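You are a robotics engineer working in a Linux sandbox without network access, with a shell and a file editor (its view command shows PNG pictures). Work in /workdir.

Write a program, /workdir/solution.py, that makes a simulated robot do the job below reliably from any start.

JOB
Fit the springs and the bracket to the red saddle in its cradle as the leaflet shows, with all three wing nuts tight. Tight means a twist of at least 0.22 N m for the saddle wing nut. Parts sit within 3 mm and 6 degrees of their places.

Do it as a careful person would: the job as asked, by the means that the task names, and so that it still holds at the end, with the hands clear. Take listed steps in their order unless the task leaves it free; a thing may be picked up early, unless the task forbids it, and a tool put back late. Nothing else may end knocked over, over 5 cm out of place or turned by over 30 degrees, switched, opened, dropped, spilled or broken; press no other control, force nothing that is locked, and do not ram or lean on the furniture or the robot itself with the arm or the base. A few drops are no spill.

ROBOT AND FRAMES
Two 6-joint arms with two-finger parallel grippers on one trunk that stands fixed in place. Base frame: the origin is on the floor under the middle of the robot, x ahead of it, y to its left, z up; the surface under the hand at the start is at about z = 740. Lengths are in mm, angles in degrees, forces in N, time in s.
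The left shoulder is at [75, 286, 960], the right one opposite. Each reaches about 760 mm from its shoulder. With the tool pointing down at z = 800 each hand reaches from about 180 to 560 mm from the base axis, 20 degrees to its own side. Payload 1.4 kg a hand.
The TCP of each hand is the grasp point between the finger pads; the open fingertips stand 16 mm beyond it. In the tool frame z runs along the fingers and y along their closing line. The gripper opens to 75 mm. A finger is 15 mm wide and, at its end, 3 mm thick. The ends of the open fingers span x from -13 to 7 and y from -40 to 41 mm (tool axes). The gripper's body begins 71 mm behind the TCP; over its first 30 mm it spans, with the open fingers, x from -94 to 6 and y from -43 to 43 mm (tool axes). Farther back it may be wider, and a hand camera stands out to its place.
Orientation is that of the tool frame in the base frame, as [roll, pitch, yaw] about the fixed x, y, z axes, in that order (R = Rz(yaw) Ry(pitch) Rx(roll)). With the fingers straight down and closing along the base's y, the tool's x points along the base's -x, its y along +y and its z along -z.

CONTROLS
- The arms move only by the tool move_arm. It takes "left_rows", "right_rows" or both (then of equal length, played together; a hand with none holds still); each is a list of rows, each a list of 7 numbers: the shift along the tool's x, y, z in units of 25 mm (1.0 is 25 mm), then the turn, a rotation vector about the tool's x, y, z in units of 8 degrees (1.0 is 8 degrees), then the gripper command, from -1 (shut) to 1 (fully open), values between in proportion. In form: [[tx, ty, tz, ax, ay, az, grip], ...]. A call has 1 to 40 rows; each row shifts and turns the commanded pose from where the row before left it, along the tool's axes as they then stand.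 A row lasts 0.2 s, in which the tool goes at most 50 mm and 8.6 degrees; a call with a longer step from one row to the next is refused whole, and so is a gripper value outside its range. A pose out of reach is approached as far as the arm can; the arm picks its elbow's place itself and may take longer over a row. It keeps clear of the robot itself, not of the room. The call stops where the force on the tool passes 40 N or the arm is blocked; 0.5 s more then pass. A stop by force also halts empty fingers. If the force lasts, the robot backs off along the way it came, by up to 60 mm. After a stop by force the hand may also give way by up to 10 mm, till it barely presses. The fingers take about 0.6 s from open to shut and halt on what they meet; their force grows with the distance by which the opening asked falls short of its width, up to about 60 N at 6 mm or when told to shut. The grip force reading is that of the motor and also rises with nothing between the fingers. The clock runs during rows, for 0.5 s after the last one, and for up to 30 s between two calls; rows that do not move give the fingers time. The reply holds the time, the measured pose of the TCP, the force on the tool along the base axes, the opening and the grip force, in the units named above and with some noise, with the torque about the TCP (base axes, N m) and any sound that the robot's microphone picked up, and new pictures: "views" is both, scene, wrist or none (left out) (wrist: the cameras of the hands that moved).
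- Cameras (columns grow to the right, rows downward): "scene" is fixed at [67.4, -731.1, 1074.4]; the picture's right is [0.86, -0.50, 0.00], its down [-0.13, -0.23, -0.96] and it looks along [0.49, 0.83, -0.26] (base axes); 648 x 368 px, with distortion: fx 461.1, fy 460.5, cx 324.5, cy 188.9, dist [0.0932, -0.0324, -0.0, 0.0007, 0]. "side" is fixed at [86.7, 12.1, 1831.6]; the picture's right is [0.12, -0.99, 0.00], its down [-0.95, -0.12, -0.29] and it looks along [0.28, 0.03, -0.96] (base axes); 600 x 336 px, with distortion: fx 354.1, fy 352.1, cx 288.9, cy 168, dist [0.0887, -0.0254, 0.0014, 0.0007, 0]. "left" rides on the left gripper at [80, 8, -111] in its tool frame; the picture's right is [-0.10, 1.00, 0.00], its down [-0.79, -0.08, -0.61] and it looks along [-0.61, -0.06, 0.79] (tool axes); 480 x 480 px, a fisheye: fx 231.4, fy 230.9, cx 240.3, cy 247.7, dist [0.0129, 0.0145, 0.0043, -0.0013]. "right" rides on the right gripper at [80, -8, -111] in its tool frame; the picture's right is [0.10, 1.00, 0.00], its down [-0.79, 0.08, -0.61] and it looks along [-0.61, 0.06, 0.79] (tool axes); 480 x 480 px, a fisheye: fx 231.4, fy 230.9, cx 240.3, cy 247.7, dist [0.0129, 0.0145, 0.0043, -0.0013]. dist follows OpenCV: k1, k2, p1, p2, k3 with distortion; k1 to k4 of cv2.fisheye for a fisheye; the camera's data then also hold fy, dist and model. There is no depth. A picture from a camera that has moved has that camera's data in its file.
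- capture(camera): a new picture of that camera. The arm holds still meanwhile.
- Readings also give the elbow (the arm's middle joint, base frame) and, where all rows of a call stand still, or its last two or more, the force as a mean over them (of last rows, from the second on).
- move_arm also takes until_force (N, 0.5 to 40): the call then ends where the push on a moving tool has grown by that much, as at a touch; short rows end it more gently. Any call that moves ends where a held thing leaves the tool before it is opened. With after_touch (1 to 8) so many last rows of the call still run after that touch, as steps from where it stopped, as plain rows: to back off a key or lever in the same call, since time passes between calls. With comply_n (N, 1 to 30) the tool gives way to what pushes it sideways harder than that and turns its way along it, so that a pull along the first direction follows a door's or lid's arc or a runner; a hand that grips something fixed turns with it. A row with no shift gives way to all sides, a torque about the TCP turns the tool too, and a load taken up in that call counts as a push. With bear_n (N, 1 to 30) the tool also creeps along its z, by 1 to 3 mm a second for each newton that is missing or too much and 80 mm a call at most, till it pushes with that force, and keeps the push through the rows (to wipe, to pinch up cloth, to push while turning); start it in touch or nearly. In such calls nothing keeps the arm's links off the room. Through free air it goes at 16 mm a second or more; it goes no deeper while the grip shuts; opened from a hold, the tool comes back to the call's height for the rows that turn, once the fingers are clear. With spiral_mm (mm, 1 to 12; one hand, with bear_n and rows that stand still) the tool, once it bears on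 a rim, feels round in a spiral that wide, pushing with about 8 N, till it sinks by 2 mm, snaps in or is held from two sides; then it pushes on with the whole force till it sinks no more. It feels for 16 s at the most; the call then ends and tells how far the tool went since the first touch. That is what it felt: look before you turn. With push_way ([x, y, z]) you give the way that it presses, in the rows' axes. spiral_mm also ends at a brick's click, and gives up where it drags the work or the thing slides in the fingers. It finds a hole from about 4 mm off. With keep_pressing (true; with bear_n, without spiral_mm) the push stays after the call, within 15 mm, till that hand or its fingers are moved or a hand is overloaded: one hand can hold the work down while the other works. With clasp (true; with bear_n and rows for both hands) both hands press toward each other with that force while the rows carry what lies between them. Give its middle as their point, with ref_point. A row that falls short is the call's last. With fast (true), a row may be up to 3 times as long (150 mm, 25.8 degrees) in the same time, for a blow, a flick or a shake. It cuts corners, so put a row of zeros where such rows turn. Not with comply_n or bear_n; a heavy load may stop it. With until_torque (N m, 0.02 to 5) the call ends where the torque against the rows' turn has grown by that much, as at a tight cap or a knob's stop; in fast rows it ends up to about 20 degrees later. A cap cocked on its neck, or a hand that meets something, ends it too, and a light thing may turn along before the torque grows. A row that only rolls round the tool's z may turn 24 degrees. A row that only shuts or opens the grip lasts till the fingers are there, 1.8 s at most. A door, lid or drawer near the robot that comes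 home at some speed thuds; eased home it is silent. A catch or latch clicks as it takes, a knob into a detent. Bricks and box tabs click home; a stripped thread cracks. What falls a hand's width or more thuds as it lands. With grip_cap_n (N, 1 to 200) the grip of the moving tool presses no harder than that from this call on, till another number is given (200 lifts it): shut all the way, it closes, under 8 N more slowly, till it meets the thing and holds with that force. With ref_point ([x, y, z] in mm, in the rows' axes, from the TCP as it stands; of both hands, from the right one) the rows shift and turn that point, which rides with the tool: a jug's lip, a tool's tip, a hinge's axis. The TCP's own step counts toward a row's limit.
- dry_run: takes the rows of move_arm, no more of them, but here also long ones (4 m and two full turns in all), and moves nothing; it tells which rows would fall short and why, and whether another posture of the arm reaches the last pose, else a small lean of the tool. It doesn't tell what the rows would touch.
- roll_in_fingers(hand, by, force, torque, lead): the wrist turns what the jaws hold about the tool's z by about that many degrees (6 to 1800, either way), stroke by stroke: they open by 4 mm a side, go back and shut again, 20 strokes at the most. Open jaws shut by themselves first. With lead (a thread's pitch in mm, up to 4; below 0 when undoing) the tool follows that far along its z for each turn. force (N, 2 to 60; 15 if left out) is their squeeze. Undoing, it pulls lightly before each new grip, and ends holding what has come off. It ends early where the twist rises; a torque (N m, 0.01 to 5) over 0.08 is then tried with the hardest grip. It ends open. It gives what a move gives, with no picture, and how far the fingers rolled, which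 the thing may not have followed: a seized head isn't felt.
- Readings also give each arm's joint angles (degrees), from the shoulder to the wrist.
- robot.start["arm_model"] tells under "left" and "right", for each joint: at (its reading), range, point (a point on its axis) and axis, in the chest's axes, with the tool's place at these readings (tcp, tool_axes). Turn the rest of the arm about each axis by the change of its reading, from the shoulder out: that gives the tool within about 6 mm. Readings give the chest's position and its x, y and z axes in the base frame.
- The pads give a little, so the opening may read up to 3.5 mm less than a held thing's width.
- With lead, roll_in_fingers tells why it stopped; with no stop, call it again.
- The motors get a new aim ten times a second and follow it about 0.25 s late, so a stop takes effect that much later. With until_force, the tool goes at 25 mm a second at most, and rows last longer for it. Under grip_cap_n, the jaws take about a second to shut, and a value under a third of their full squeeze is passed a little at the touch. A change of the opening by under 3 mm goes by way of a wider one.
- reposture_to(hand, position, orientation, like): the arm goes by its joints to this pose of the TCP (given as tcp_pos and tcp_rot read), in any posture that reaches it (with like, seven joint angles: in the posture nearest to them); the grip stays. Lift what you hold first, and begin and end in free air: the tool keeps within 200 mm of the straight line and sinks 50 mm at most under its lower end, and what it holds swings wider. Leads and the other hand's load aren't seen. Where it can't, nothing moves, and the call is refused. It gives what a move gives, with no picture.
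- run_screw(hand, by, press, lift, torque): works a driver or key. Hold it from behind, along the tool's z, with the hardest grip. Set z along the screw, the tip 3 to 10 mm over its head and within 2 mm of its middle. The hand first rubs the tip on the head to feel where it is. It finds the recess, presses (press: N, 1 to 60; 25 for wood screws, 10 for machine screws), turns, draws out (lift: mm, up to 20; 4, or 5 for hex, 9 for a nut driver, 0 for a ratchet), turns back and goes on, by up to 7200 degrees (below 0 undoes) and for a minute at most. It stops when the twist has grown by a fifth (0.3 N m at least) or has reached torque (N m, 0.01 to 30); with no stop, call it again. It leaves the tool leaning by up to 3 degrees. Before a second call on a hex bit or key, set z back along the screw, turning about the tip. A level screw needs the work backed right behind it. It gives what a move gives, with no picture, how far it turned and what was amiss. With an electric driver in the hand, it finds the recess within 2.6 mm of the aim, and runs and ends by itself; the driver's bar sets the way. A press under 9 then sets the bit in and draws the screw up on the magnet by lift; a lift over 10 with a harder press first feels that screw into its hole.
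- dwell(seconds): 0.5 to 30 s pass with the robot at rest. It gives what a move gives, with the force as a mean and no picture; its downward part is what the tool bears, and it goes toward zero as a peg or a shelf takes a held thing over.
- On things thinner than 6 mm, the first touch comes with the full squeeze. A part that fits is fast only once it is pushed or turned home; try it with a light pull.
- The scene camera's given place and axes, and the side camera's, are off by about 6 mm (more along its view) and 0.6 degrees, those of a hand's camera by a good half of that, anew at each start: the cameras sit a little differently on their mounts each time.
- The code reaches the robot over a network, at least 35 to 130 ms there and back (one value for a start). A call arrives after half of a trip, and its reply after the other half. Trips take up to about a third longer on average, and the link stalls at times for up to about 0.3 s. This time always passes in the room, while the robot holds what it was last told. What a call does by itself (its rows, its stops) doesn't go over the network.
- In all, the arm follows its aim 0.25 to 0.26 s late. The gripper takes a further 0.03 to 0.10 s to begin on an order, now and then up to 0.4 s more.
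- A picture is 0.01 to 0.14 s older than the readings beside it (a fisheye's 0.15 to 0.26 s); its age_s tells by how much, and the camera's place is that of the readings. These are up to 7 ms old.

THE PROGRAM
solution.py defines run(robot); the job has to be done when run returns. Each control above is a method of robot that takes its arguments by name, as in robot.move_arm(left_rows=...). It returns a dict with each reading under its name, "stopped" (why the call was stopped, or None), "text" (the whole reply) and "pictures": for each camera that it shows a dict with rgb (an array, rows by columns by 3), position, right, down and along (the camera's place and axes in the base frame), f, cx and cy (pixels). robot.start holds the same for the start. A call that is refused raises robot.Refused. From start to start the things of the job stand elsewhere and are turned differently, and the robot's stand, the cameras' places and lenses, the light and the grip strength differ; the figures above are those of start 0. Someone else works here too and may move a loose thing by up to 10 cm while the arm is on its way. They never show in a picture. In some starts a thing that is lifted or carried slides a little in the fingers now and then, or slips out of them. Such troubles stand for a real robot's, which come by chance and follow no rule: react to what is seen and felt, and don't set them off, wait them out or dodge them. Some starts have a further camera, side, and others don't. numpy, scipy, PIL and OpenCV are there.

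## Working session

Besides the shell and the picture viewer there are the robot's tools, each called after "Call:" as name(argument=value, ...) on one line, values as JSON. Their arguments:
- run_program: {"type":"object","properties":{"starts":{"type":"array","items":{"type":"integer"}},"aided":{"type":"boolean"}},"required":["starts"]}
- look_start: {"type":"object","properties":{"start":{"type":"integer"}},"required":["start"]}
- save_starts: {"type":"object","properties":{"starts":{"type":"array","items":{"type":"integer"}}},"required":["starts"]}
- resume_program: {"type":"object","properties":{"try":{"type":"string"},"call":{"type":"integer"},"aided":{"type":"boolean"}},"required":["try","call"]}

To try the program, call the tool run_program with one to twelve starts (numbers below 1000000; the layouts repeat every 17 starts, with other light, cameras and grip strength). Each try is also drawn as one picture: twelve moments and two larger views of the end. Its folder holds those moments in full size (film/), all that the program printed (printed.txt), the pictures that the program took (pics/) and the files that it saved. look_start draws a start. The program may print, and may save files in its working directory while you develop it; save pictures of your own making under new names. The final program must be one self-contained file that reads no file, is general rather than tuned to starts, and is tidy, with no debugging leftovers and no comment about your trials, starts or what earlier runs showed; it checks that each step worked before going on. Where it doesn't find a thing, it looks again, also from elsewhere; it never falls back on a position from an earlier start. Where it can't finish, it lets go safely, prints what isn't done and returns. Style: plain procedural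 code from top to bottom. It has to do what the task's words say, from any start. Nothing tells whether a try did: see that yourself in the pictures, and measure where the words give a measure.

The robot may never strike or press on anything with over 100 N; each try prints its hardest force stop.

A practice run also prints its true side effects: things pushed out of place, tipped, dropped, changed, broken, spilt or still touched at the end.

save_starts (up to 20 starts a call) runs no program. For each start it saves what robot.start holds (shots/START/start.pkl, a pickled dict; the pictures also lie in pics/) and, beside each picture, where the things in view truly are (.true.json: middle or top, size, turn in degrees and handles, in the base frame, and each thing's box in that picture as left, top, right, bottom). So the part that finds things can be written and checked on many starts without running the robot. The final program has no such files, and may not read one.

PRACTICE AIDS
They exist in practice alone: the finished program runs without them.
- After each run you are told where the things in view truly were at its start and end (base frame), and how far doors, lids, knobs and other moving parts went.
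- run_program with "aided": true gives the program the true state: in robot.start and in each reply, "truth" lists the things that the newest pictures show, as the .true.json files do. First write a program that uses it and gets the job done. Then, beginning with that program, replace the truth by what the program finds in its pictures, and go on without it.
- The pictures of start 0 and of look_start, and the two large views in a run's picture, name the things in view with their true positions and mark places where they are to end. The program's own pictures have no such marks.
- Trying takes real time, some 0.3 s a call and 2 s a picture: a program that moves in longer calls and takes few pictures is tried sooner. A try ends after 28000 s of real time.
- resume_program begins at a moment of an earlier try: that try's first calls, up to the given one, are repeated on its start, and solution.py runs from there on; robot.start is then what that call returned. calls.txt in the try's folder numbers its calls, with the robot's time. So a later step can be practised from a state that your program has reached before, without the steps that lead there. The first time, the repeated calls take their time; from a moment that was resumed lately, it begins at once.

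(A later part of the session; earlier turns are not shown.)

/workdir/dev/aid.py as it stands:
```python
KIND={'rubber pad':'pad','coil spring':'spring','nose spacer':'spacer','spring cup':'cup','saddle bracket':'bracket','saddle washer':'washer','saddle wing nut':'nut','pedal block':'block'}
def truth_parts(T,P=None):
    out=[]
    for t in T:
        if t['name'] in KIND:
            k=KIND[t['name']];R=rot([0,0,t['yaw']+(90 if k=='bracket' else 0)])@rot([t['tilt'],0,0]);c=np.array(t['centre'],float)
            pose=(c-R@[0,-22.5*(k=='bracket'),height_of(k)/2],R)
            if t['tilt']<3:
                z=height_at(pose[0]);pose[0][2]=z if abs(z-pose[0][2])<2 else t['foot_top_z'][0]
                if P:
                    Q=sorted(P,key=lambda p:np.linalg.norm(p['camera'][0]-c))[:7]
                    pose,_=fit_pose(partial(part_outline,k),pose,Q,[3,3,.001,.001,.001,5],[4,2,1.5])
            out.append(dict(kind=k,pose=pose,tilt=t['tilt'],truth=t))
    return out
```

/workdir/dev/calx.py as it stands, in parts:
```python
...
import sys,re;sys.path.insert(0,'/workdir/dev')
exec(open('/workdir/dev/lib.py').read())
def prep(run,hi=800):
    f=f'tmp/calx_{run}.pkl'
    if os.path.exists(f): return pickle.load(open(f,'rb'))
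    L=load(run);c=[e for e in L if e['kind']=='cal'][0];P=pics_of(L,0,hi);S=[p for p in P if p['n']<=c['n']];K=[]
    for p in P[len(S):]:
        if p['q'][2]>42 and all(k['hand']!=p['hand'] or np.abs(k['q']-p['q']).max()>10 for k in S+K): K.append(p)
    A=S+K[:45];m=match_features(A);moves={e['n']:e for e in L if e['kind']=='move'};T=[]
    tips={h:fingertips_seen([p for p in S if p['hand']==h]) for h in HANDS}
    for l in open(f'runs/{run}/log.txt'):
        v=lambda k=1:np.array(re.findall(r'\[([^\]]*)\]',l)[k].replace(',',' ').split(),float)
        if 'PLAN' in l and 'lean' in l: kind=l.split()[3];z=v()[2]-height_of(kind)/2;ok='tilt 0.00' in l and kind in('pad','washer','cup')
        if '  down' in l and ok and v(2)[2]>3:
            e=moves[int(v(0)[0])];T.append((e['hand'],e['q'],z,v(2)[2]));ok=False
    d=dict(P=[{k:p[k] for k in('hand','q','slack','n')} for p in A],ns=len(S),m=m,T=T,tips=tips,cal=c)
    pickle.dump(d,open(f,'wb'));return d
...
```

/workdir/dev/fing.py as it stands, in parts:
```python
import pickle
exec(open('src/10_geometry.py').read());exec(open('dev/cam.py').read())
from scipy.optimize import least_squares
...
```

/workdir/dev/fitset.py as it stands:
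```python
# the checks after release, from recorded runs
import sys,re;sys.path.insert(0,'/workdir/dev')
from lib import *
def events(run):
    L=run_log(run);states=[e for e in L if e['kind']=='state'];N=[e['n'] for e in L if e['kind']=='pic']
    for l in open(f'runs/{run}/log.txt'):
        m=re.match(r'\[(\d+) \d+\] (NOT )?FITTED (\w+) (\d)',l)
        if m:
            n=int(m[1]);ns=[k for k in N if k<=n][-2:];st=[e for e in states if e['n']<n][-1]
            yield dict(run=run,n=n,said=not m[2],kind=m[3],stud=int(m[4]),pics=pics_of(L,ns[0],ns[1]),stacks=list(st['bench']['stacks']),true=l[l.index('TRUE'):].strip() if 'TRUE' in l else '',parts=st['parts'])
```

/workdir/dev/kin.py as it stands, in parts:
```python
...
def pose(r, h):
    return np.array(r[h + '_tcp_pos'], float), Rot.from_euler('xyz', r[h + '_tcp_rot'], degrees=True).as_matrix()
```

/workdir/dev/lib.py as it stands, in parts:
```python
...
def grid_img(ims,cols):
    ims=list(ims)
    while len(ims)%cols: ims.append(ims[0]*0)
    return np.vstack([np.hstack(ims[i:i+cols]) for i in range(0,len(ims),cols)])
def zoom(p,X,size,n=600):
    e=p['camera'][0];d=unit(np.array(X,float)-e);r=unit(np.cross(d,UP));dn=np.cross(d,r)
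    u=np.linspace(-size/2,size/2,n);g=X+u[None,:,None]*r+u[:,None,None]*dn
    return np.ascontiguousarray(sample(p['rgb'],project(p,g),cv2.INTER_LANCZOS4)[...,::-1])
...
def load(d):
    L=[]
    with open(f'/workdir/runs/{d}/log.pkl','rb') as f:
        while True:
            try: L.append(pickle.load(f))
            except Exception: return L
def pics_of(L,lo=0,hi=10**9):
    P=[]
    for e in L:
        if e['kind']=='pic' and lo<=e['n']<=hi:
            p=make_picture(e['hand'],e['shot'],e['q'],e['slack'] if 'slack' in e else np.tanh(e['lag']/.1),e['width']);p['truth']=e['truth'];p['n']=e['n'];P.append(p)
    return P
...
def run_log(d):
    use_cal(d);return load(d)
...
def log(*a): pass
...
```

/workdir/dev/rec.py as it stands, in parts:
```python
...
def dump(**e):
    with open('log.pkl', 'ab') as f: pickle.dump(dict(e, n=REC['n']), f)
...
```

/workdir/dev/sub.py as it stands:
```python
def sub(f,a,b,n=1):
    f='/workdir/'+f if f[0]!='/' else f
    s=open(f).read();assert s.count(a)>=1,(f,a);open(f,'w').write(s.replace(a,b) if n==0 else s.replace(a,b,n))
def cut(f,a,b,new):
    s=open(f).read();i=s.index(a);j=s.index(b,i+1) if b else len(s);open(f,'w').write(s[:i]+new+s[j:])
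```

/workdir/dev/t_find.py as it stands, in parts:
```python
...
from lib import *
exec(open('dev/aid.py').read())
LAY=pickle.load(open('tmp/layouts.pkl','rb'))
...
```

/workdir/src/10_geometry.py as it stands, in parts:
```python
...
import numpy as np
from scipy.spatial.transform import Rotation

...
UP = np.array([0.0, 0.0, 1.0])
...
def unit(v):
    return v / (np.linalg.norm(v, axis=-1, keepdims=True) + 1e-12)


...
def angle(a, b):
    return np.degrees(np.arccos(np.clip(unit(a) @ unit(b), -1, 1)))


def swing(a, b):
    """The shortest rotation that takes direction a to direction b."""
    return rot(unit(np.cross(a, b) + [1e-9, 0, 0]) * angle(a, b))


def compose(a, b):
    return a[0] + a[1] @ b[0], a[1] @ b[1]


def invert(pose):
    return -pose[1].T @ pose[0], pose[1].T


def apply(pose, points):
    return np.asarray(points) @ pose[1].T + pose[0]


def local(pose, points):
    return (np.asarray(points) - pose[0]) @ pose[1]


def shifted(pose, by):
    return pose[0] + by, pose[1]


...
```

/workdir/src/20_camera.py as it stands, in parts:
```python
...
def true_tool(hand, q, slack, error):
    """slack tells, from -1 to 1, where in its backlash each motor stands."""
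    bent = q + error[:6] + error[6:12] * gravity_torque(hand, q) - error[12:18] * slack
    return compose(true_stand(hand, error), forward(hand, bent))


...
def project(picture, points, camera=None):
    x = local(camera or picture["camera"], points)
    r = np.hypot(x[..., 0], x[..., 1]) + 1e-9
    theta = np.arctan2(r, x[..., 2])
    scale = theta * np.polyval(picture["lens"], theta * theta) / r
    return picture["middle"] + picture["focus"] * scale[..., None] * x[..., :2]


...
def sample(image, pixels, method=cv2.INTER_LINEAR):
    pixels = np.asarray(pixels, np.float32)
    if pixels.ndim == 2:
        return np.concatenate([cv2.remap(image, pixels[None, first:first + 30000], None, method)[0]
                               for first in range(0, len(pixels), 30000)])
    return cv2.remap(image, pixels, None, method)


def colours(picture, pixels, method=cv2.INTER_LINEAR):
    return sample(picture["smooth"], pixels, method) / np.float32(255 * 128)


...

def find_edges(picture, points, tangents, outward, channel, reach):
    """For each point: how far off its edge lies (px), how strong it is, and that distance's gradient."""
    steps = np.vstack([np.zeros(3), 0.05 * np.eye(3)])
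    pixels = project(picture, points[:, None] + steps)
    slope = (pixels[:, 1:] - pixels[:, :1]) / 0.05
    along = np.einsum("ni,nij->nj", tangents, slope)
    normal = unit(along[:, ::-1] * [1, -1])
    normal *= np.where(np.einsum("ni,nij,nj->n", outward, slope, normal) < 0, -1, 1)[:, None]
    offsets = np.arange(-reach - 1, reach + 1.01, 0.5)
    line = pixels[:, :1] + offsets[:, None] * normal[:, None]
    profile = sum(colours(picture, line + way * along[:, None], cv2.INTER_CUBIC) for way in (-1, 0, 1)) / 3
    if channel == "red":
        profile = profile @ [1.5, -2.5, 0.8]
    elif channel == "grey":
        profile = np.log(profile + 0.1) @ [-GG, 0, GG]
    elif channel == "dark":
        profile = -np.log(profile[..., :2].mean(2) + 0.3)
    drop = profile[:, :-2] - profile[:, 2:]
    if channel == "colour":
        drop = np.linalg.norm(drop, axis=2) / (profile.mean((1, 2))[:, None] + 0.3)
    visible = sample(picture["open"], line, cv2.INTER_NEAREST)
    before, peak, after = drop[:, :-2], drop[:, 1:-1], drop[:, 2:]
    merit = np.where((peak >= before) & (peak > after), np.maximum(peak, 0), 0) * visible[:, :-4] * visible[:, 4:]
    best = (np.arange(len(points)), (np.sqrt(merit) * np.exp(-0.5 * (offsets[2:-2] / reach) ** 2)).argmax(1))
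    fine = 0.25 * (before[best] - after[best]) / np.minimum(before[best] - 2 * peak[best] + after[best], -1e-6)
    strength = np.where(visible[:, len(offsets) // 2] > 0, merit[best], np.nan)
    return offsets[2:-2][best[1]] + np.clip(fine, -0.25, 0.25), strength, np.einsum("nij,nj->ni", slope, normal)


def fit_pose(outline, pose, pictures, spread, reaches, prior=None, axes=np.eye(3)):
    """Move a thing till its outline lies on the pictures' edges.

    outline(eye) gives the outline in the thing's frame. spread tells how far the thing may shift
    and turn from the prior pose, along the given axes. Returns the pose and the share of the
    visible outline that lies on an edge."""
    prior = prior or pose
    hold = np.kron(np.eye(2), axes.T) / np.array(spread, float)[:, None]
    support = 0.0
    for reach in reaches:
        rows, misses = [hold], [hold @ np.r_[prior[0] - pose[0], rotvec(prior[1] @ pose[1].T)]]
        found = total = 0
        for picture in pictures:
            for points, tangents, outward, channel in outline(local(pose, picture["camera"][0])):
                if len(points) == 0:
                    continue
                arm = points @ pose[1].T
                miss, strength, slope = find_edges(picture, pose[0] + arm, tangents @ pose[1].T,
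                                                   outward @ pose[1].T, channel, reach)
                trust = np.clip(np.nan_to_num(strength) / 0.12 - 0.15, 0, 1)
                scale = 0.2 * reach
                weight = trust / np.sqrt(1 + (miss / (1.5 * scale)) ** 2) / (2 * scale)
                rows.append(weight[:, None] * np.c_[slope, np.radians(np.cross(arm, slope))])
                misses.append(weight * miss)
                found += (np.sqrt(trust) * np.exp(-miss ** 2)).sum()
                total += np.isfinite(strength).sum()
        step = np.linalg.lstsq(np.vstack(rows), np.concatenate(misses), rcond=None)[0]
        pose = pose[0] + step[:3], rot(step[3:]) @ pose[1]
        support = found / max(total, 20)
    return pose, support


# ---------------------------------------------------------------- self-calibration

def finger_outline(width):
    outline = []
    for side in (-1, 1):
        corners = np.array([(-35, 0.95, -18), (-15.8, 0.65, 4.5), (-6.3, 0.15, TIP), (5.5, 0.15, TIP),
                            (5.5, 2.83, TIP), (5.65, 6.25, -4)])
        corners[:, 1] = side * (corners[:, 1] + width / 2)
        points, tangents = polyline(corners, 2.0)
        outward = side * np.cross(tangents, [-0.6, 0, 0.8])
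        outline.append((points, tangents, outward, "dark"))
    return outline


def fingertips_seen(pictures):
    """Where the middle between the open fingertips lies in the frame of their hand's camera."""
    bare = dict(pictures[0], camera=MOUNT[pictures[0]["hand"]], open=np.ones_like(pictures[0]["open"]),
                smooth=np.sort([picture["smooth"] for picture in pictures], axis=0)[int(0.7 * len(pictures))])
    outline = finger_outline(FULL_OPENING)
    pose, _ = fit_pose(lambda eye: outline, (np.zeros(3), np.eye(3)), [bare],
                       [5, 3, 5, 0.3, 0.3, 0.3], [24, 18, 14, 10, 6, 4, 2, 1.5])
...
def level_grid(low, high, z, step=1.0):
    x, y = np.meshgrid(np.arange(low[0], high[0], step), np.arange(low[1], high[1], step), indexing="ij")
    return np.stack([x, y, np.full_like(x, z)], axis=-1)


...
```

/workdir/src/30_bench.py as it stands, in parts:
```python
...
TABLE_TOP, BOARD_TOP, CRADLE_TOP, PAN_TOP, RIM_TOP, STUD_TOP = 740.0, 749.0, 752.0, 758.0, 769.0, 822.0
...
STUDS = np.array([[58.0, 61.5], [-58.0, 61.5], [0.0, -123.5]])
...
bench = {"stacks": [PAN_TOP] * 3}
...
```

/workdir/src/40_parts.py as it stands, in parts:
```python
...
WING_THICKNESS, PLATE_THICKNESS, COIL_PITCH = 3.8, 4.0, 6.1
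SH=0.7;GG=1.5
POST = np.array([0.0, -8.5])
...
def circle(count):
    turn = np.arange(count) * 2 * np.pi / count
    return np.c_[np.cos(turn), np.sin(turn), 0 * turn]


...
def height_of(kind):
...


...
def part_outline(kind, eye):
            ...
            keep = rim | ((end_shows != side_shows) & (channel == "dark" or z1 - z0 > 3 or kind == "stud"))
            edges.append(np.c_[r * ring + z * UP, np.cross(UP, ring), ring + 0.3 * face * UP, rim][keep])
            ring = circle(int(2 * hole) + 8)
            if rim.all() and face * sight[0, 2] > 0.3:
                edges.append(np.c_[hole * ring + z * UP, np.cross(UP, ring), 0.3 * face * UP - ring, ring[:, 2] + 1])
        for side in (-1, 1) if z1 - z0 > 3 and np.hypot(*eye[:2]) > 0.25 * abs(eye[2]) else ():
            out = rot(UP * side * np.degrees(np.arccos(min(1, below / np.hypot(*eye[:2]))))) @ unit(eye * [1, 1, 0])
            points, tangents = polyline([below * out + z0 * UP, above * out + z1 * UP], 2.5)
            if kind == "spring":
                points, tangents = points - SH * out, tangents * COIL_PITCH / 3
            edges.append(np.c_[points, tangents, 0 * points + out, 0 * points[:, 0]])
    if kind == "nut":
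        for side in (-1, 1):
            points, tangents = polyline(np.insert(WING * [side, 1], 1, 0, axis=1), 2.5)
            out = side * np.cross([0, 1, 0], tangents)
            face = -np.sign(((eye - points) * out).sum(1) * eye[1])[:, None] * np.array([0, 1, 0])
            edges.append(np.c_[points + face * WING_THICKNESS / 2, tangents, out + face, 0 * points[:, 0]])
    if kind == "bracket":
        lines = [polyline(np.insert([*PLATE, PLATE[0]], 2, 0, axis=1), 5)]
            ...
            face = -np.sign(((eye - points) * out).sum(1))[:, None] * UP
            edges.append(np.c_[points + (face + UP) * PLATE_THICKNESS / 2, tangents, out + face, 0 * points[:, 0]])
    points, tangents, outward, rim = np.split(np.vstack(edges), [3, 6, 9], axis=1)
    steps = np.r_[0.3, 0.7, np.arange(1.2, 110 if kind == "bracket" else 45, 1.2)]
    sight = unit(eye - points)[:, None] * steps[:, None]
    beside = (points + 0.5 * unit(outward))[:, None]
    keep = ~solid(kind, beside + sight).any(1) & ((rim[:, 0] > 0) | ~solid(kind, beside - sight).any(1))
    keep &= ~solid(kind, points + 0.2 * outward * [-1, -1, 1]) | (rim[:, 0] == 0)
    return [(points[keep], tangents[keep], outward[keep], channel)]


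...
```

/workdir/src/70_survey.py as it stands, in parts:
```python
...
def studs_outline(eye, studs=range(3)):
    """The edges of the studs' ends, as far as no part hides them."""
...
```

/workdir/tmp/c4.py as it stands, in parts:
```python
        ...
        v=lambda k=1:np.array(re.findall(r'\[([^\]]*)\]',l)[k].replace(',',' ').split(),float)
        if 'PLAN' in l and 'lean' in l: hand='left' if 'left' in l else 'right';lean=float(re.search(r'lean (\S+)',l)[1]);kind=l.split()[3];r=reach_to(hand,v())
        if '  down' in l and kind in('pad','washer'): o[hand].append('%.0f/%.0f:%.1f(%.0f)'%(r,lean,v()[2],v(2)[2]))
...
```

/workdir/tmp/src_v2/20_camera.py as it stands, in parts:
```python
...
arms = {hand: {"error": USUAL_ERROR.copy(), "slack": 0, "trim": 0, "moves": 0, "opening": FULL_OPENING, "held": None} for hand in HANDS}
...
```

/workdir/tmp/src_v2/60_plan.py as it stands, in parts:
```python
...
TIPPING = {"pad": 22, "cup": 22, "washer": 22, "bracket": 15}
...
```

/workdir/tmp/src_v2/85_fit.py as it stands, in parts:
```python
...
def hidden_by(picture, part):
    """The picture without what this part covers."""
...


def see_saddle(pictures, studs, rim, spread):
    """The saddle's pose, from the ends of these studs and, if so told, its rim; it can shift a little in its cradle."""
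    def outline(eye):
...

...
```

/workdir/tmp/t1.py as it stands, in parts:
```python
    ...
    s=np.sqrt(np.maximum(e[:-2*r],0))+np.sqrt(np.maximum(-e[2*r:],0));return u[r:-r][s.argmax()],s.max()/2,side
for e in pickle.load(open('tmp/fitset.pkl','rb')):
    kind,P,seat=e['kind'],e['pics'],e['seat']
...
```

```bash
cd /workdir && export OMP_NUM_THREADS=1 OPENBLAS_NUM_THREADS=1 && cat > tmp/e.py <<'EOF'
import sys;sys.path.insert(0,'dev')
from sub import sub,cut
f='src/20_camera.py'
cut(f,'def find_edges','def fit_pose','''def pictured_edges(outline, pose, pictures):
    """For each piece of the outline in each picture: the picture, the points, their pixels, how these
    move with the points, the outward normals there, and a gauge of the edges' strength."""
    for picture in pictures:
        for points, tangents, outward, channel in outline(local(pose, picture["camera"][0])):
            if len(points):
                points = apply(pose, points)
                pixels = project(picture, points[:, None] + np.vstack([np.zeros(3), 0.05 * np.eye(3)]))
                slope = (pixels[:, 1:] - pixels[:, :1]) / 0.05
                along, out = (np.einsum("ni,nij->nj", way @ pose[1].T, slope) for way in (tangents, outward))
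                normal = unit(along[:, ::-1] * [1, -1])
                normal *= np.where((out * normal).sum(1, keepdims=True) < 0, -1, 1)
                yield picture, points, pixels[:, :1], slope, normal, partial(edge_strength, picture, along, normal, channel)


def edge_strength(picture, along, normal, channel, pixels):
    inner, outer = (sum(colours(picture, pixels + (side * normal + way * along)[:, None], cv2.INTER_CUBIC)
                        for way in (-1, 0, 1)) / 3 for side in (-0.5, 0.5))
    if channel == "red":
        return (inner - outer) @ [1.5, -2.5, 0.8]
    if channel == "grey":
        return np.log((outer + 0.1) / (inner + 0.1)) @ [GG, 0, -GG]
    if channel == "dark":
        return np.log((outer @ [0.5, 0.5, 0] + 0.3) / (inner @ [0.5, 0.5, 0] + 0.3))
    return np.linalg.norm(inner - outer, axis=2) / (inner.mean((1, 2))[:, None] + 0.3)


def find_edges(picture, pixels, normal, gauge, reach):
    """For each pixel: how far off its edge lies along the normal, and how strong it is."""
    offsets = np.arange(-reach - 1, reach + 1.01, 0.5)
    line = pixels + offsets[:, None] * normal[:, None]
    drop, visible = gauge(line[:, 1:-1]), sample(picture["open"], line, cv2.INTER_NEAREST)
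    before, peak, after = drop[:, :-2], drop[:, 1:-1], drop[:, 2:]
    merit = np.where((peak >= before) & (peak > after), np.maximum(peak, 0), 0) * visible[:, :-4] * visible[:, 4:]
    best = (np.arange(len(pixels)), (np.sqrt(merit) * np.exp(-0.5 * (offsets[2:-2] / reach) ** 2)).argmax(1))
    fine = 0.25 * (before[best] - after[best]) / np.minimum(before[best] - 2 * peak[best] + after[best], -1e-6)
    return offsets[2:-2][best[1]] + np.clip(fine, -0.25, 0.25), np.where(visible[:, len(offsets) // 2] > 0, merit[best], np.nan)


def edge_match(outline, pose, pictures, shifts):
    """For each of these shifts of a thing: how well its outline lies on the pictures' edges, from 0 to 1."""
    found, total = np.zeros(len(shifts)), 0
    for picture, _, pixels, slope, _, gauge in pictured_edges(outline, pose, pictures):
        moved = pixels + shifts @ slope
        visible = sample(cv2.erode(picture["open"], np.ones((3, 3))), moved, cv2.INTER_NEAREST)
        found, total = found + (np.sqrt(np.clip(gauge(moved) / CAP, 0, 1)) * visible).sum(0), total + visible.sum(0)
    return found / np.maximum(total, 20)


''')
cut(f,'        for picture in pictures:\n            for points, tangents, outward, channel in outline(local(pose, picture["camera"][0])):\n                if len(points) == 0','        step = np.linalg.lstsq','''        for picture, points, pixels, slope, normal, gauge in pictured_edges(outline, pose, pictures):
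            miss, strength = find_edges(picture, pixels, normal, gauge, reach)
            slope = np.einsum("nij,nj->ni", slope, normal)
            trust = np.clip(np.nan_to_num(strength) / 0.12 - 0.15, 0, 1)
            weight = trust / np.sqrt(1 + (miss / (0.3 * reach)) ** 2) / (0.4 * reach)
            rows.append(weight[:, None] * np.c_[slope, np.radians(np.cross(points - pose[0], slope))])
            misses.append(weight * miss)
            found += (np.sqrt(trust) * np.exp(-miss ** 2)).sum()
            total += np.isfinite(strength).sum()
''')
sub('src/40_parts.py','SH=0.7;GG=1.5','SH=0.7;GG=1.0;CAP=0.3')
EOF
python tmp/e.py; cat > tmp/t.py <<'EOF'
import sys;sys.path.insert(0,'dev')
exec(open('dev/lib.py').read())
exec(' '.join(sys.argv[1:]))
S=np.moveaxis(np.mgrid[-7:7.1:1,-7:7.1:1,0:7:2],0,3).reshape(-1,3);S=S[np.hypot(S[:,0],S[:,1])<7.2]
for e in pickle.load(open('tmp/fitset.pkl','rb')):
    kind,P,seat=e['kind'],e['pics'],e['seat']
    if kind not in('spring','spacer'): continue
    bench.update(stacks=e['stacks'],rest=e['rest'],saddle=e['rest']);o=[]
    for p in P:
        p['smooth']=cv2.GaussianBlur(np.uint16(p["rgb"])*128,(0,0),.6)
        s=see_saddle([p],range(3),True,[2,2,.7,1e-3,1e-3,.5]);p['camera']=compose(compose(e['rest'],invert(s)),p['camera']);o.append((s[0]-e['rest'][0]).round(1))
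    t=time.time();m=edge_match(partial(part_outline,kind),seat,P,S);t=time.time()-t;near=np.hypot(S[:,0],S[:,1])<1.6
    print(e['true'].split(']')[-1].split('/')[0],kind,e['run'][9:],e['n'],S[m.argmax()].astype(int),'%.2f seat %.2f off %.2f'%(m.max(),m[near].max(),m[np.hypot(S[:,0],S[:,1])>3].max()),*o,'%.2f'%t)
EOF
python tmp/t.py | sed 's/  */ /g;s/\[ /[/g;s/ \]/]/g' | sort
```

```text
 z754 t90 spring 209 393 [-3 -3 2] 0.30 seat 0.24 off 0.30 [-0.8 -0.8 0.1] [1.1 0.2 -0.6] 0.01
 z766 t0 spacer 210 320 [0 0 0] 0.74 seat 0.74 off 0.56 [-0. 0.2 -0.4] [0.6 0.6 -0.7] 0.04
 z766 t0 spacer 217 460 [1 0 0] 0.65 seat 0.65 off 0.61 [0.4 0. 0.5] [0.4 -0.1 0.] 0.04
 z766 t0 spacer 217 557 [0 1 0] 0.72 seat 0.72 off 0.56 [-0.3 -0. -0.] [0.7 0.5 0.1] 0.04
 z766 t0 spacer 217 582 [1 -1 0] 0.68 seat 0.68 off 0.54 [0.3 -0. 0.6] [0.5 1.1 0.1] 0.04
 z766 t0 spacer 217 648 [1 1 0] 0.70 seat 0.70 off 0.56 [-0.3 -0. 0.] [0.5 0.5 0.] 0.04
 z766 t0 spacer 218 396 [0 -1 0] 0.72 seat 0.72 off 0.54 [-0.2 0.3 0.1] [-0.2 -2.2 -0.4] 0.04
 z766 t0 spacer 220 340 [0 2 0] 0.68 seat 0.60 off 0.63 [0.8 0.1 0.1] [-0.7 0.4 -0.4] 0.04
 z766 t0 spring 204 338 [-3 5 4] 0.48 seat 0.36 off 0.48 [0.1 -0.2 -0.2] [-1. 1.4 0.] 0.01
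 z766 t0 spring 209 336 [-4 1 0] 0.45 seat 0.26 off 0.45 [0.5 0. -1.1] [1.5 1.6 -0.4] 0.01
 z766 t0 spring 210 243 [-3 1 0] 0.44 seat 0.33 off 0.44 [0.4 0.1 0.4] [0. -0.4 0.8] 0.01
 z766 t0 spring 210 269 [-5 2 4] 0.46 seat 0.45 off 0.46 [-0.3 0.1 0.5] [-0. 0.2 0.7] 0.01
 z766 t0 spring 217 337 [-5 2 0] 0.41 seat 0.26 off 0.41 [0. -0.1 0.5] [0.2 1.5 -0.2] 0.01
 z766 t0 spring 217 381 [0 -7 0] 0.46 seat 0.31 off 0.46 [0.7 0.2 0.] [0. -0.8 0.9] 0.01
 z766 t0 spring 217 433 [1 -7 0] 0.49 seat 0.31 off 0.49 [1. 0.7 0.4] [0.2 -0.4 0.4] 0.01
 z766 t0 spring 218 365 [-4 1 0] 0.37 seat 0.30 off 0.37 [-0.6 -0.2 0.8] [0. -0.2 0.7] 0.01
 z766 t0 spring 219 408 [-6 2 4] 0.45 seat 0.24 off 0.45 [0.2 -0.1 -0.6] [2.5 2.5 -0.1] 0.01
 z766 t0 spring 219 530 [-4 0 0] 0.29 seat 0.25 off 0.29 [0.2 -0. -0.3] [0.5 -0.1 0.2] 0.01
 z766 t0 spring 220 241 [-3 -1 0] 0.38 seat 0.30 off 0.38 [0.2 0. -0.3] [0.4 -0.2 -0.5] 0.01
 z766 t0 spring 220 314 [1 -3 2] 0.38 seat 0.32 off 0.38 [0.6 0.9 -0.7] [0.4 -0.6 -0.6] 0.01
 z767 t91 spring 208 279 [-3 4 0] 0.32 seat 0.19 off 0.32 [-0.5 -1.1 -0.4] [-1. -0.4 0.4] 0.01
 z768 t5 spring 218 310 [-3 4 0] 0.39 seat 0.22 off 0.39 [-0.7 0.2 0.8] [-1.1 0.7 -0.2] 0.01
 z768 t7 spring 217 409 [-4 -2 2] 0.46 seat 0.35 off 0.46 [0.9 0.6 0.3] [0.2 -0.5 0.5] 0.01
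 z769 t4 spacer 210 296 [3 3 6] 0.67 seat 0.48 off 0.67 [0.3 0.7 -0.4] [0.7 0.2 -0.5] 0.04
 z769 t4 spring 219 434 [3 -6 2] 0.48 seat 0.36 off 0.48 [0.8 0.5 -1.2] [0.9 -1.8 0.4] 0.01
 z769 t5 spring 210 219 [4 1 2] 0.41 seat 0.29 off 0.41 [0.3 0.1 0.7] [-0.2 -0.1 0.4] 0.01
 z770 t1 spring 219 468 [-4 -4 2] 0.51 seat 0.36 off 0.51 [0.3 0.1 -1.1] [0.7 -1.1 0.3] 0.01
 z770 t3 spring 208 343 [-3 -4 2] 0.45 seat 0.27 off 0.45 [-0.1 -1.1 0.5] [1.3 -0.1 0.1] 0.01
 z771 t0 spacer 217 484 [5 3 6] 0.73 seat 0.39 off 0.73 [0.3 -0.1 0.5] [0.4 0. -0.1] 0.04
 z771 t0 spacer 217 509 [5 2 6] 0.73 seat 0.42 off 0.73 [-0.4 -0. 0.1] [0.6 0.7 -0.2] 0.04
 z771 t0 spacer 217 533 [4 4 6] 0.72 seat 0.41 off 0.72 [-0.2 0. -0.] [0.3 -0.2 -0.2] 0.04
 z771 t0 spacer 217 624 [6 2 6] 0.72 seat 0.45 off 0.72 [-0.1 0. -0.] [0.4 0.9 -0.2] 0.04
 z771 t0 spring 218 338 [2 2 4] 0.32 seat 0.30 off 0.32 [-0.4 0.3 0.4] [-0.2 -0.2 -0.2] 0.01
 z771 t0 spring 219 499 [5 4 4] 0.49 seat 0.32 off 0.49 [0.4 0.2 -0.3] [0.1 -1.4 0.5] 0.01
 z771 t1 spring 209 314 [-4 1 0] 0.33 seat 0.24 off 0.33 [0.3 0.3 -1.] [1.2 0.6 -0.6] 0.01
```

```bash
cd /workdir && export OMP_NUM_THREADS=1 OPENBLAS_NUM_THREADS=1 && cat > tmp/e.py <<'EOF'
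import sys;sys.path.insert(0,'dev')
from sub import sub,cut
f='src/40_parts.py'
sub(f,'''            if kind == "spring":
                points, tangents = points - SH * out, tangents * COIL_PITCH / 3
''','')
sub(f,'''    return [(points[keep], tangents[keep], outward[keep], channel)]''','''    if kind == "spring":
        points, tangents = points - SH * outward * [1, 1, SZ], tangents * COIL_PITCH / 3
    return [(points[keep], tangents[keep], outward[keep], channel)]''')
sub(f,'SH=0.7;','SH=0.7;SZ=3;')
EOF
python tmp/e.py; python tmp/t.py | sed 's/  */ /g;s/\[ /[/g;s/ \]/]/g' | sort | grep spring | cut -d' ' -f1-14
```

```text
 z754 t90 spring 209 393 [-3 -5 2] 0.28 seat 0.21 off 0.28
 z766 t0 spring 204 338 [0 0 6] 0.50 seat 0.50 off 0.41
 z766 t0 spring 209 336 [-6 2 4] 0.40 seat 0.40 off 0.40
 z766 t0 spring 210 243 [0 1 0] 0.53 seat 0.53 off 0.48
 z766 t0 spring 210 269 [1 0 0] 0.56 seat 0.56 off 0.42
 z766 t0 spring 217 337 [-1 1 6] 0.44 seat 0.44 off 0.36
 z766 t0 spring 217 381 [-1 -1 0] 0.51 seat 0.51 off 0.41
 z766 t0 spring 217 433 [0 -1 0] 0.55 seat 0.55 off 0.47
 z766 t0 spring 218 365 [-2 2 2] 0.53 seat 0.47 off 0.49
 z766 t0 spring 219 408 [1 0 2] 0.39 seat 0.39 off 0.39
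 z766 t0 spring 219 530 [-7 0 2] 0.26 seat 0.19 off 0.26
 z766 t0 spring 220 241 [-1 -1 0] 0.37 seat 0.37 off 0.37
 z766 t0 spring 220 314 [1 1 2] 0.50 seat 0.50 off 0.41
 z767 t91 spring 208 279 [-2 5 0] 0.30 seat 0.23 off 0.30
 z768 t5 spring 218 310 [-3 3 2] 0.47 seat 0.26 off 0.47
 z768 t7 spring 217 409 [-3 -1 2] 0.49 seat 0.37 off 0.49
 z769 t4 spring 219 434 [3 -5 4] 0.59 seat 0.38 off 0.59
 z769 t5 spring 210 219 [5 0 2] 0.50 seat 0.30 off 0.50
 z770 t1 spring 219 468 [-4 -4 4] 0.61 seat 0.36 off 0.61
 z770 t3 spring 208 343 [-3 -4 2] 0.55 seat 0.31 off 0.55
 z771 t0 spring 218 338 [0 5 4] 0.50 seat 0.35 off 0.50
 z771 t0 spring 219 499 [5 4 4] 0.62 seat 0.24 off 0.62
 z771 t1 spring 209 314 [4 5 6] 0.42 seat 0.30 off 0.42
```

```bash
cd /workdir && export OMP_NUM_THREADS=1 OPENBLAS_NUM_THREADS=1 && cat > dev/takeset.py <<'EOF'
# every take of the recorded runs: pictures before, after and at the stud, with the tool's poses
import sys,re;sys.path.insert(0,'/workdir/dev')
from lib import *
exec(open('dev/aid.py').read())
out=[]
for run in [r for r in sorted(os.listdir('runs')) if r[:3] in sys.argv[1:]]:
    L=run_log(run);M={e['n']:e for e in L if e['kind']=='move'};states=[e for e in L if e['kind']=='state'];cur=None
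    def pic(n):
        p=pics_of(L,n,n)[0];p.pop('smooth');return p
    tool=lambda n:true_tool(M[n]['hand'],M[n]['q'],0,arms[M[n]['hand']]['error'])
    for l in open(f'runs/{run}/log.txt'):
        m=re.match(r'\[(\d+) ',l)
        if not m: continue
        n=int(m[1]);w=l.split();v=lambda k=1:np.array(re.findall(r'\[([^\]]*)\]',l)[k].replace(',',' ').split(),float)
        if w[2]=='PLAN':
            cur=dict(run=run,n=n,kind=w[3],stud=int(w[4]),middle=v(),level='tilt 0.00' in l,held=[],rest=bench['rest'],stacks=[e for e in states if e['n']<=n][-1]['bench']['stacks'],open=True,lean=float((re.search(r'lean (\S+)',l) or [0,0])[1]));out.append(cur)
        elif cur and cur['open']:
            if w[2]=='loose': cur['loose']=pic(n)
            if w[2]=='shut': cur['shut']=tool(n)
            if w[2]=='held': cur['held'].append(pic(n))
            if w[2] in('sunk','rubbed','lowered','turned'): cur.setdefault('in',[]).append(tool(n))
            if w[2]=='FITTED': cur['ok']=l
            if w[2] in('RETRY','NOT','LOOK'): cur['open']=False
out=[c for c in out if c['held'] and c['level']];print(len(out))
pickle.dump(out,open('tmp/takeset.pkl','wb'))
EOF
python dev/takeset.py 013; cat > tmp/t2.py <<'EOF'
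import sys;sys.path.insert(0,'dev')
from lib import *
exec(open('dev/aid.py').read())
def true(p,kind,near):
    T=[np.array(t['centre'],float) for t in p['truth'] if KIND.get(t['name'])==kind];return min(T,key=lambda c:np.linalg.norm(c-near)) if T else None
o={}
for c in pickle.load(open('tmp/takeset.pkl','rb')):
    if len(c['held'])<2 or c['kind']=='bracket': continue
    a,b=c['held'][:2];t0=true(c['loose'],c['kind'],c['middle']);ta=true(a,c['kind'],a['tool'][0]);tb=true(b,c['kind'],b['tool'][0])
    if t0 is None or ta is None or tb is None: continue
    d=t0-c['middle'];h0=local(c['shut'],c['middle']);ha=local(a['tool'],ta-d);hb=local(b['tool'],tb-d)
    up=c['shut'][1][2];A=np.c_[np.cross(up,[0,1,0]),[0,1,0],up]
    o.setdefault(c['run'][9:],[]).append('%s%.0f(%.0f,%.0f|%.0f,%.0f)'%(c['kind'][:3],c['lean'],*((ha-h0)@A)[[0,2]],*((hb-ha)@A)[[0,2]]))
for k,v in o.items(): print(k,' '.join(v).replace('-0','0'))
EOF
python tmp/t2.py
```

```text
94
204 pad12(0,0|1,0) pad10(-1,1|1,0) pad12(0,0|2,0) spr18(0,0|0,-1)
206 pad20(-1,1|5,0) pad32(1,-2|2,4) pad15(0,-1|0,3) pad15(-1,0|-2,-1) pad15(-2,-1|0,-1) pad15(-1,0|-1,-1)
208 pad12(0,0|3,1) pad45(0,1|2,2) pad42(-5,-1|0,5) pad15(0,2|1,0) spr15(-1,0|2,0) spr50(0,-1|2,2)
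209 pad5(0,0|2,0) pad8(-1,0|3,0) pad30(1,-1|2,4) spr25(0,-1|2,1) spr5(0,-1|0,1)
210 pad5(1,0|2,0) pad5(0,-1|-2,0) pad45(2,-1|-3,4) spr35(0,-1|-2,1) spr35(1,-1|-1,1) spa25(0,-1|-2,0) cup5(-1,-1|1,-1) cup5(0,0|-1,0) was10(1,0|-1,0) was5(0,-1|-1,0) was32(-2,0|-1,0) nut8(-1,0|0,0) nut5(0,0|1,0)
213 pad22(0,3|-1,-1) pad40(0,1|4,1) pad40(1,1|0,1)
217 pad20(-1,1|-2,0) pad20(0,0|0,-1) pad5(0,2|-4,0) pad48(-2,2|-1,2) spr32(1,-1|-1,1) spr52(0,-1|-2,1) spa28(0,-1|0,2) spa28(1,0|0,0) cup22(1,-1|1,1) cup12(1,0|-1,-1) was32(0,0|2,0) was0(-4,-1|-7,2) was32(-1,0|1,0) nut25(1,0|7,0)
218 pad22(0,-1|0,1) pad5(0,0|0,0) pad5(-1,1|-6,0) spr42(1,-2|0,2) spr50(0,0|0,1) spa25(0,-1|0,2) cup35(0,-2|0,2) cup22(-1,-1|3,3) was5(2,-1|2,1) was5(-2,0|0,0) was5(0,1|4,-1) nut5(-1,1|-2,-1)
219 pad30(0,0|-1,0) pad5(1,4|7,-1) pad48(1,0|-8,3) spr10(0,-1|5,0) spr42(0,-1|-2,1)
220 pad12(-1,0|0,0) pad35(0,0|-1,1) pad5(-1,0|1,0) pad28(-1,0|-2,-1) spr52(1,-1|3,2) spr58(-1,-1|-3,3) spa15(0,-1|0,0)
```

```bash
cd /workdir && export OMP_NUM_THREADS=1 OPENBLAS_NUM_THREADS=1 && cat > tmp/e.py <<'EOF'
import sys;sys.path.insert(0,'dev')
from sub import sub,cut
f='src/20_camera.py'
sub(f,'''    return pose, support


# ---------------------------------------------------------------- self-calibration''','''    return pose, support


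def spot(outline, pose, centre, picture, reach, give, sag=False):
    """Find a thing in one picture, within reach of where it is expected: (pose, support).

    give tells how far it may have turned about its own axes. One picture doesn't tell the distance,
    so the thing is taken to be about as high as expected; with sag, it may have slid down."""
    centre = apply(pose, centre)
    axes = swing(UP, centre - picture["camera"][0])
    shifts = level_grid([-reach] * 2, [reach + 0.1] * 2, 0, 0.75).reshape(-1, 3) @ axes.T
    best = (edge_match(outline, pose, [picture], shifts) - 0.12 * (shifts ** 2).sum(1) / reach ** 2).argmax()
    found, own = shifted(pose, shifts[best]), local(pose, centre)
    for reaches in ([4, 3, 2], [2, 1.5]):
        found, support = fit_pose(outline, found, [picture], [2, 2, 1e-3, *give], reaches, (found[0], pose[1]), (axes, pose[1]))
        slides = np.outer(np.arange(-15, 15, 0.2), axes[:, 2])
        x, y, z = (apply(found, own) + slides - centre).T
        cost = x * x + y * y + np.where(sag & (z < 0), 3 * np.log(1 + z * z / 2), (3 - 1.5 * sag) * z * z)
        found = shifted(found, slides[cost.argmin()])
    return found, support


# ---------------------------------------------------------------- self-calibration''')
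sub(f,'prior=None, axes=np.eye(3)):','prior=None, axes=(np.eye(3), np.eye(3))):')
sub(f,'hold = np.kron(np.eye(2), axes.T) /','hold = block_diag(*axes).T /')
sub(f,'and turn from the prior pose, along the given axes.','and turn from the prior pose, along and about the given axes.')
sub('src/10_geometry.py','from scipy.spatial','from scipy.linalg import block_diag\nfrom scipy.spatial')
EOF
python tmp/e.py; cat > tmp/t2.py <<'EOF'
import sys;sys.path.insert(0,'dev')
exec(open('dev/lib.py').read())
exec(' '.join(sys.argv[1:]))
o={};E=[]
for c in pickle.load(open('tmp/takeset.pkl','rb')):
    if len(c['held'])<2 or c['kind'] in('bracket','nut'): continue
    k=c['kind'];a,b=c['held'][:2];l=c['loose'];mid=height_of(k)/2*UP;out=partial(part_outline,k)
    for p in (a,b,l): p['smooth']=cv2.GaussianBlur(np.uint16(p["rgb"])*128,(0,0),.6)
    pose=(np.r_[apply(c['shut'],[0,0,12])[:2],(c['middle']-mid)[2]],np.eye(3))
    for _ in range(2): pose,s0=spot(out,pose,mid,l,8,[1e-3]*3)
    h=compose(invert(c['shut']),pose);y=h[0][1];h[0][1]-=apply(h,mid)[1]
    p0=compose(a['tool'],h);p1,s1=spot(out,p0,mid,a,8,[1,1,1e-3],True);h1=compose(invert(a['tool']),p1)
    p2,s2=spot(out,compose(b['tool'],h1),mid,b,8,[1,1,1e-3],True);h2=compose(invert(b['tool']),p2)
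    up=c['shut'][1][2];A=np.c_[np.cross(up,[0,1,0]),[0,1,0],up]
    bench.update(stacks=c['stacks']);top=np.r_[STUDS[c['stud']],STUD_TOP]
    sd,s3=spot(lambda e:studs_outline(e,[c['stud']]),c['rest'],top,hidden_by(b,dict(kind=k,pose=p2)),5,[1e-3]*3)
    f=lambda v:','.join('%.0f'%x for x in v)
    t='%s%.0f(%s t%.0f|%s|%s s%.0f%.0f%.0f'%(k[:3],c['lean'],f((apply(h1,mid)-apply(h,mid))@A),angle(h1[1][:,2],h[1][:,2]),f((apply(h2,mid)-apply(h1,mid))@A),f(apply(sd,top)-apply(c['rest'],top)),10*s0,10*s1,10*s3)
    if 'ok' in c and 'in' in c:
        T=c['in'][0 if k in TIPPING else -1];e=((apply(T,h2[0])-apply(sd,top))*[1,1,0])@T[1]@A;t+=' E'+f(e[:2]);E.append(e[:2])
    o.setdefault(c['run'][9:],[]).append(t+')')
for k,v in o.items(): print(k,' '.join(v).replace('-0','0').replace('0,0,0','0'))
print(np.mean(E,0),np.std(E,0),len(E))
EOF
python tmp/t2.py
```

```text
204 pad12(0,1,0 t1|0,-1,0|2,-1,2 s878 E2,0) pad10(-1,0,0 t1|0|1,1,0 s796 E2,0) pad12(-1,1,1 t2|0,-1,0|1,0,0 s579 E2,1) spr18(-4,0,3 t0|0,1,0|0 s657 E-3,0)
206 pad20(-1,0,0 t1|0|0,1,-1 s997) pad32(0,0,-1 t2|0|1,0,2 s876) pad15(-1,0,0 t1|0|0,-1,0 s888) pad15(-1,0,1 t1|0|-2,-3,-2 s995) pad15(0 t1|0|0,1,0 s986) pad15(0 t1|0|3,1,3 s1097)
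208 pad12(0 t1|0|1,0,1 s777 E0,-1) pad45(0,0,1 t2|0|0 s864 E-1,0) pad42(-1,-2,2 t2|0|0,1,0 s644) pad15(-1,0,1 t1|0|0,3,-2 s695 E-3,-1) spr15(-1,0,1 t0|-2,-1,2|2,1,1 s556 E-32,-1) spr50(-1,1,2 t0|0,0,1|2,0,1 s436)
209 pad5(1,1,0 t1|0,-1,0|0,-1,0 s655 E2,-1) pad8(0 t2|0|0,-2,0 s666 E-1,0) pad30(0,0,-1 t1|0|-1,0,-1 s777 E-1,-1) spr25(-1,-1,1 t0|0,1,0|0,-1,0 s536) spr5(-3,1,1 t0|2,0,-2|1,-1,0 s644)
210 pad5(0 t1|0|-1,-1,0 s998 E1,0) pad5(0 t1|0|-1,-2,0 s897 E-1,-1) pad45(0,-1,-1 t2|0,1,0|0 s556 E1,0) spr35(0,1,-3 t0|-2,0,3|0,-1,0 s547) spr35(-1,0,1 t0|0|0 s457 E-6,0) spa25(0 t1|0|1,-1,0 s557) cup5(0 t1|0|0,-1,0 s767 E2,1) cup5(0 t1|0|-1,-1,0 s767 E1,1) was10(0 t0|0|0 s767 E3,0) was5(1,0,0 t0|0|-2,0,0 s777 E2,-2) was32(-1,0,1 t1|0,-1,0|-1,0,1 s778 E1,0)
213 pad22(-2,0,2 t1|0|0,-3,2 s988 E0,0) pad40(-1,0,1 t0|0|0 s996) pad40(0 t0|0|0,0,-1 s975)
217 pad20(-1,0,0 t0|0|2,-1,2 s1088) pad20(0 t0|0|3,-1,2 s1098 E1,1) pad5(-1,0,0 t0|0|0 s995 E0,0) pad48(0,0,2 t2|0,1,0|0 s644) spr32(-1,0,1 t0|-2,-1,3|2,-2,1 s655 E-1,-1) spr52(0,1,1 t0|0,-1,1|1,-2,0 s437) spa28(0 t0|0|0,-1,0 s657) spa28(0 t0|0|0,-2,0 s547) cup22(0 t1|0|1,-1,1 s777 E0,1) cup12(0 t3|0|0,-1,1 s778 E1,0) was32(0 t0|0|1,0,1 s876 E0,0) was0(-2,1,1 t0|0,-1,0|1,-1,0 s769 E4,-1) was32(-1,1,1 t1|0|1,0,1 s878)
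218 pad22(0,-1,0 t0|0|2,-3,3 s877) pad5(-1,0,0 t1|0|0,1,0 s887 E2,0) pad5(0 t1|0|-2,3,0 s897 E0,1) spr42(-1,0,2 t1|0,1,0|2,-1,1 s656 E2,1) spr50(0,0,1 t0|0,1,0|1,3,3 s426) spa25(-1,0,1 t1|0|-2,2,-1 s768 E-2,-1) cup35(0 t1|0|-1,0,-1 s776) cup22(0 t1|0|1,0,0 s677 E-3,1) was5(1,0,-1 t0|0|1,0,0 s878 E1,-1) was5(-2,0,1 t0|0|0,1,0 s786 E1,-1) was5(0 t1|0|-1,2,0 s886 E2,0)
219 pad30(0,1,0 t2|0,-1,1|1,0,1 s555) pad5(-1,0,0 t1|0|0,-1,0 s686 E-1,0) pad48(0,1,-2 t2|0|1,-1,0 s446) spr10(-1,0,0 t0|-1,1,0|1,2,0 s545 E0,2) spr42(-2,-1,4 t0|0,-2,-3|1,1,1 s335)
220 pad12(0 t1|0|2,-2,2 s888 E3,1) pad35(0,0,1 t1|0|1,1,-1 s986) pad5(0,1,0 t1|0|0,-2,0 s776 E0,1) pad28(0 t1|0|-1,0,-1 s986 E-2,-1) spr52(0,1,1 t0|-1,1,3|-1,-2,-2 s427 E-1,1) spr58(0,2,1 t0|0,-1,0|0,-1,-1 s327 E-3,0) spa15(-1,0,1 t0|0|0 s767 E-1,0)
[-0.59 -0.02] [5.22 0.81] 44
```

```bash
cd /workdir && export OMP_NUM_THREADS=1 OPENBLAS_NUM_THREADS=1 && cat >> dev/lib.py <<'EOF'
def zoomed(p,X,size,n,marks,text=''):
    im=zoom(p,X,size,n);e=p['camera'][0];d=unit(X-e);r=unit(np.cross(d,UP));dn=np.cross(d,r)
    for (out,pose),col in zip(marks,[(0,255,0),(255,255,0),(255,0,255)]):
        for pts,*_ in out(local(pose,e)):
            w=apply(pose,pts)-e;w=w/(w@d)[:,None]*np.linalg.norm(X-e)
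            for u in np.c_[w@r,w@dn]/size*(n-1)+n/2: cv2.circle(im,tuple(np.int32(u)),1,col,-1)
    cv2.putText(im,text,(2,12),0,.45,(255,255,0));return im
def smooth(p): p['smooth']=cv2.GaussianBlur(np.uint16(p["rgb"])*128,(0,0),.6);return p
EOF
python - <<'EOF'
s=open('/workdir/tmp/t2.py').read()
s=s.replace("o={};E=[]","o={};E=[];I=[];J=[]").replace("    f=lambda v:","""    if k=='spring': I.append(zoomed(a,apply(p1,mid),64,200,[(out,p1)],c['run'][9:]))
    if abs(sd[0][2])>1.3: J.append(zoomed(b,apply(sd,top)-8*UP,44,200,[(lambda e:studs_outline(e,[c['stud']]),sd)],c['run'][9:]+' %d %.1f q%d'%(b['n'],sd[0][2],b['q'][2])))
    f=lambda v:""")+"cv2.imwrite('tmp/a.png',np.vstack([grid_img(I,7),grid_img(J or I,7)]))\n"
open('/workdir/tmp/t2.py','w').write(s)
EOF
rm -f tmp/a.png; python tmp/t2.py >/dev/null
```

```text
(no output)
```

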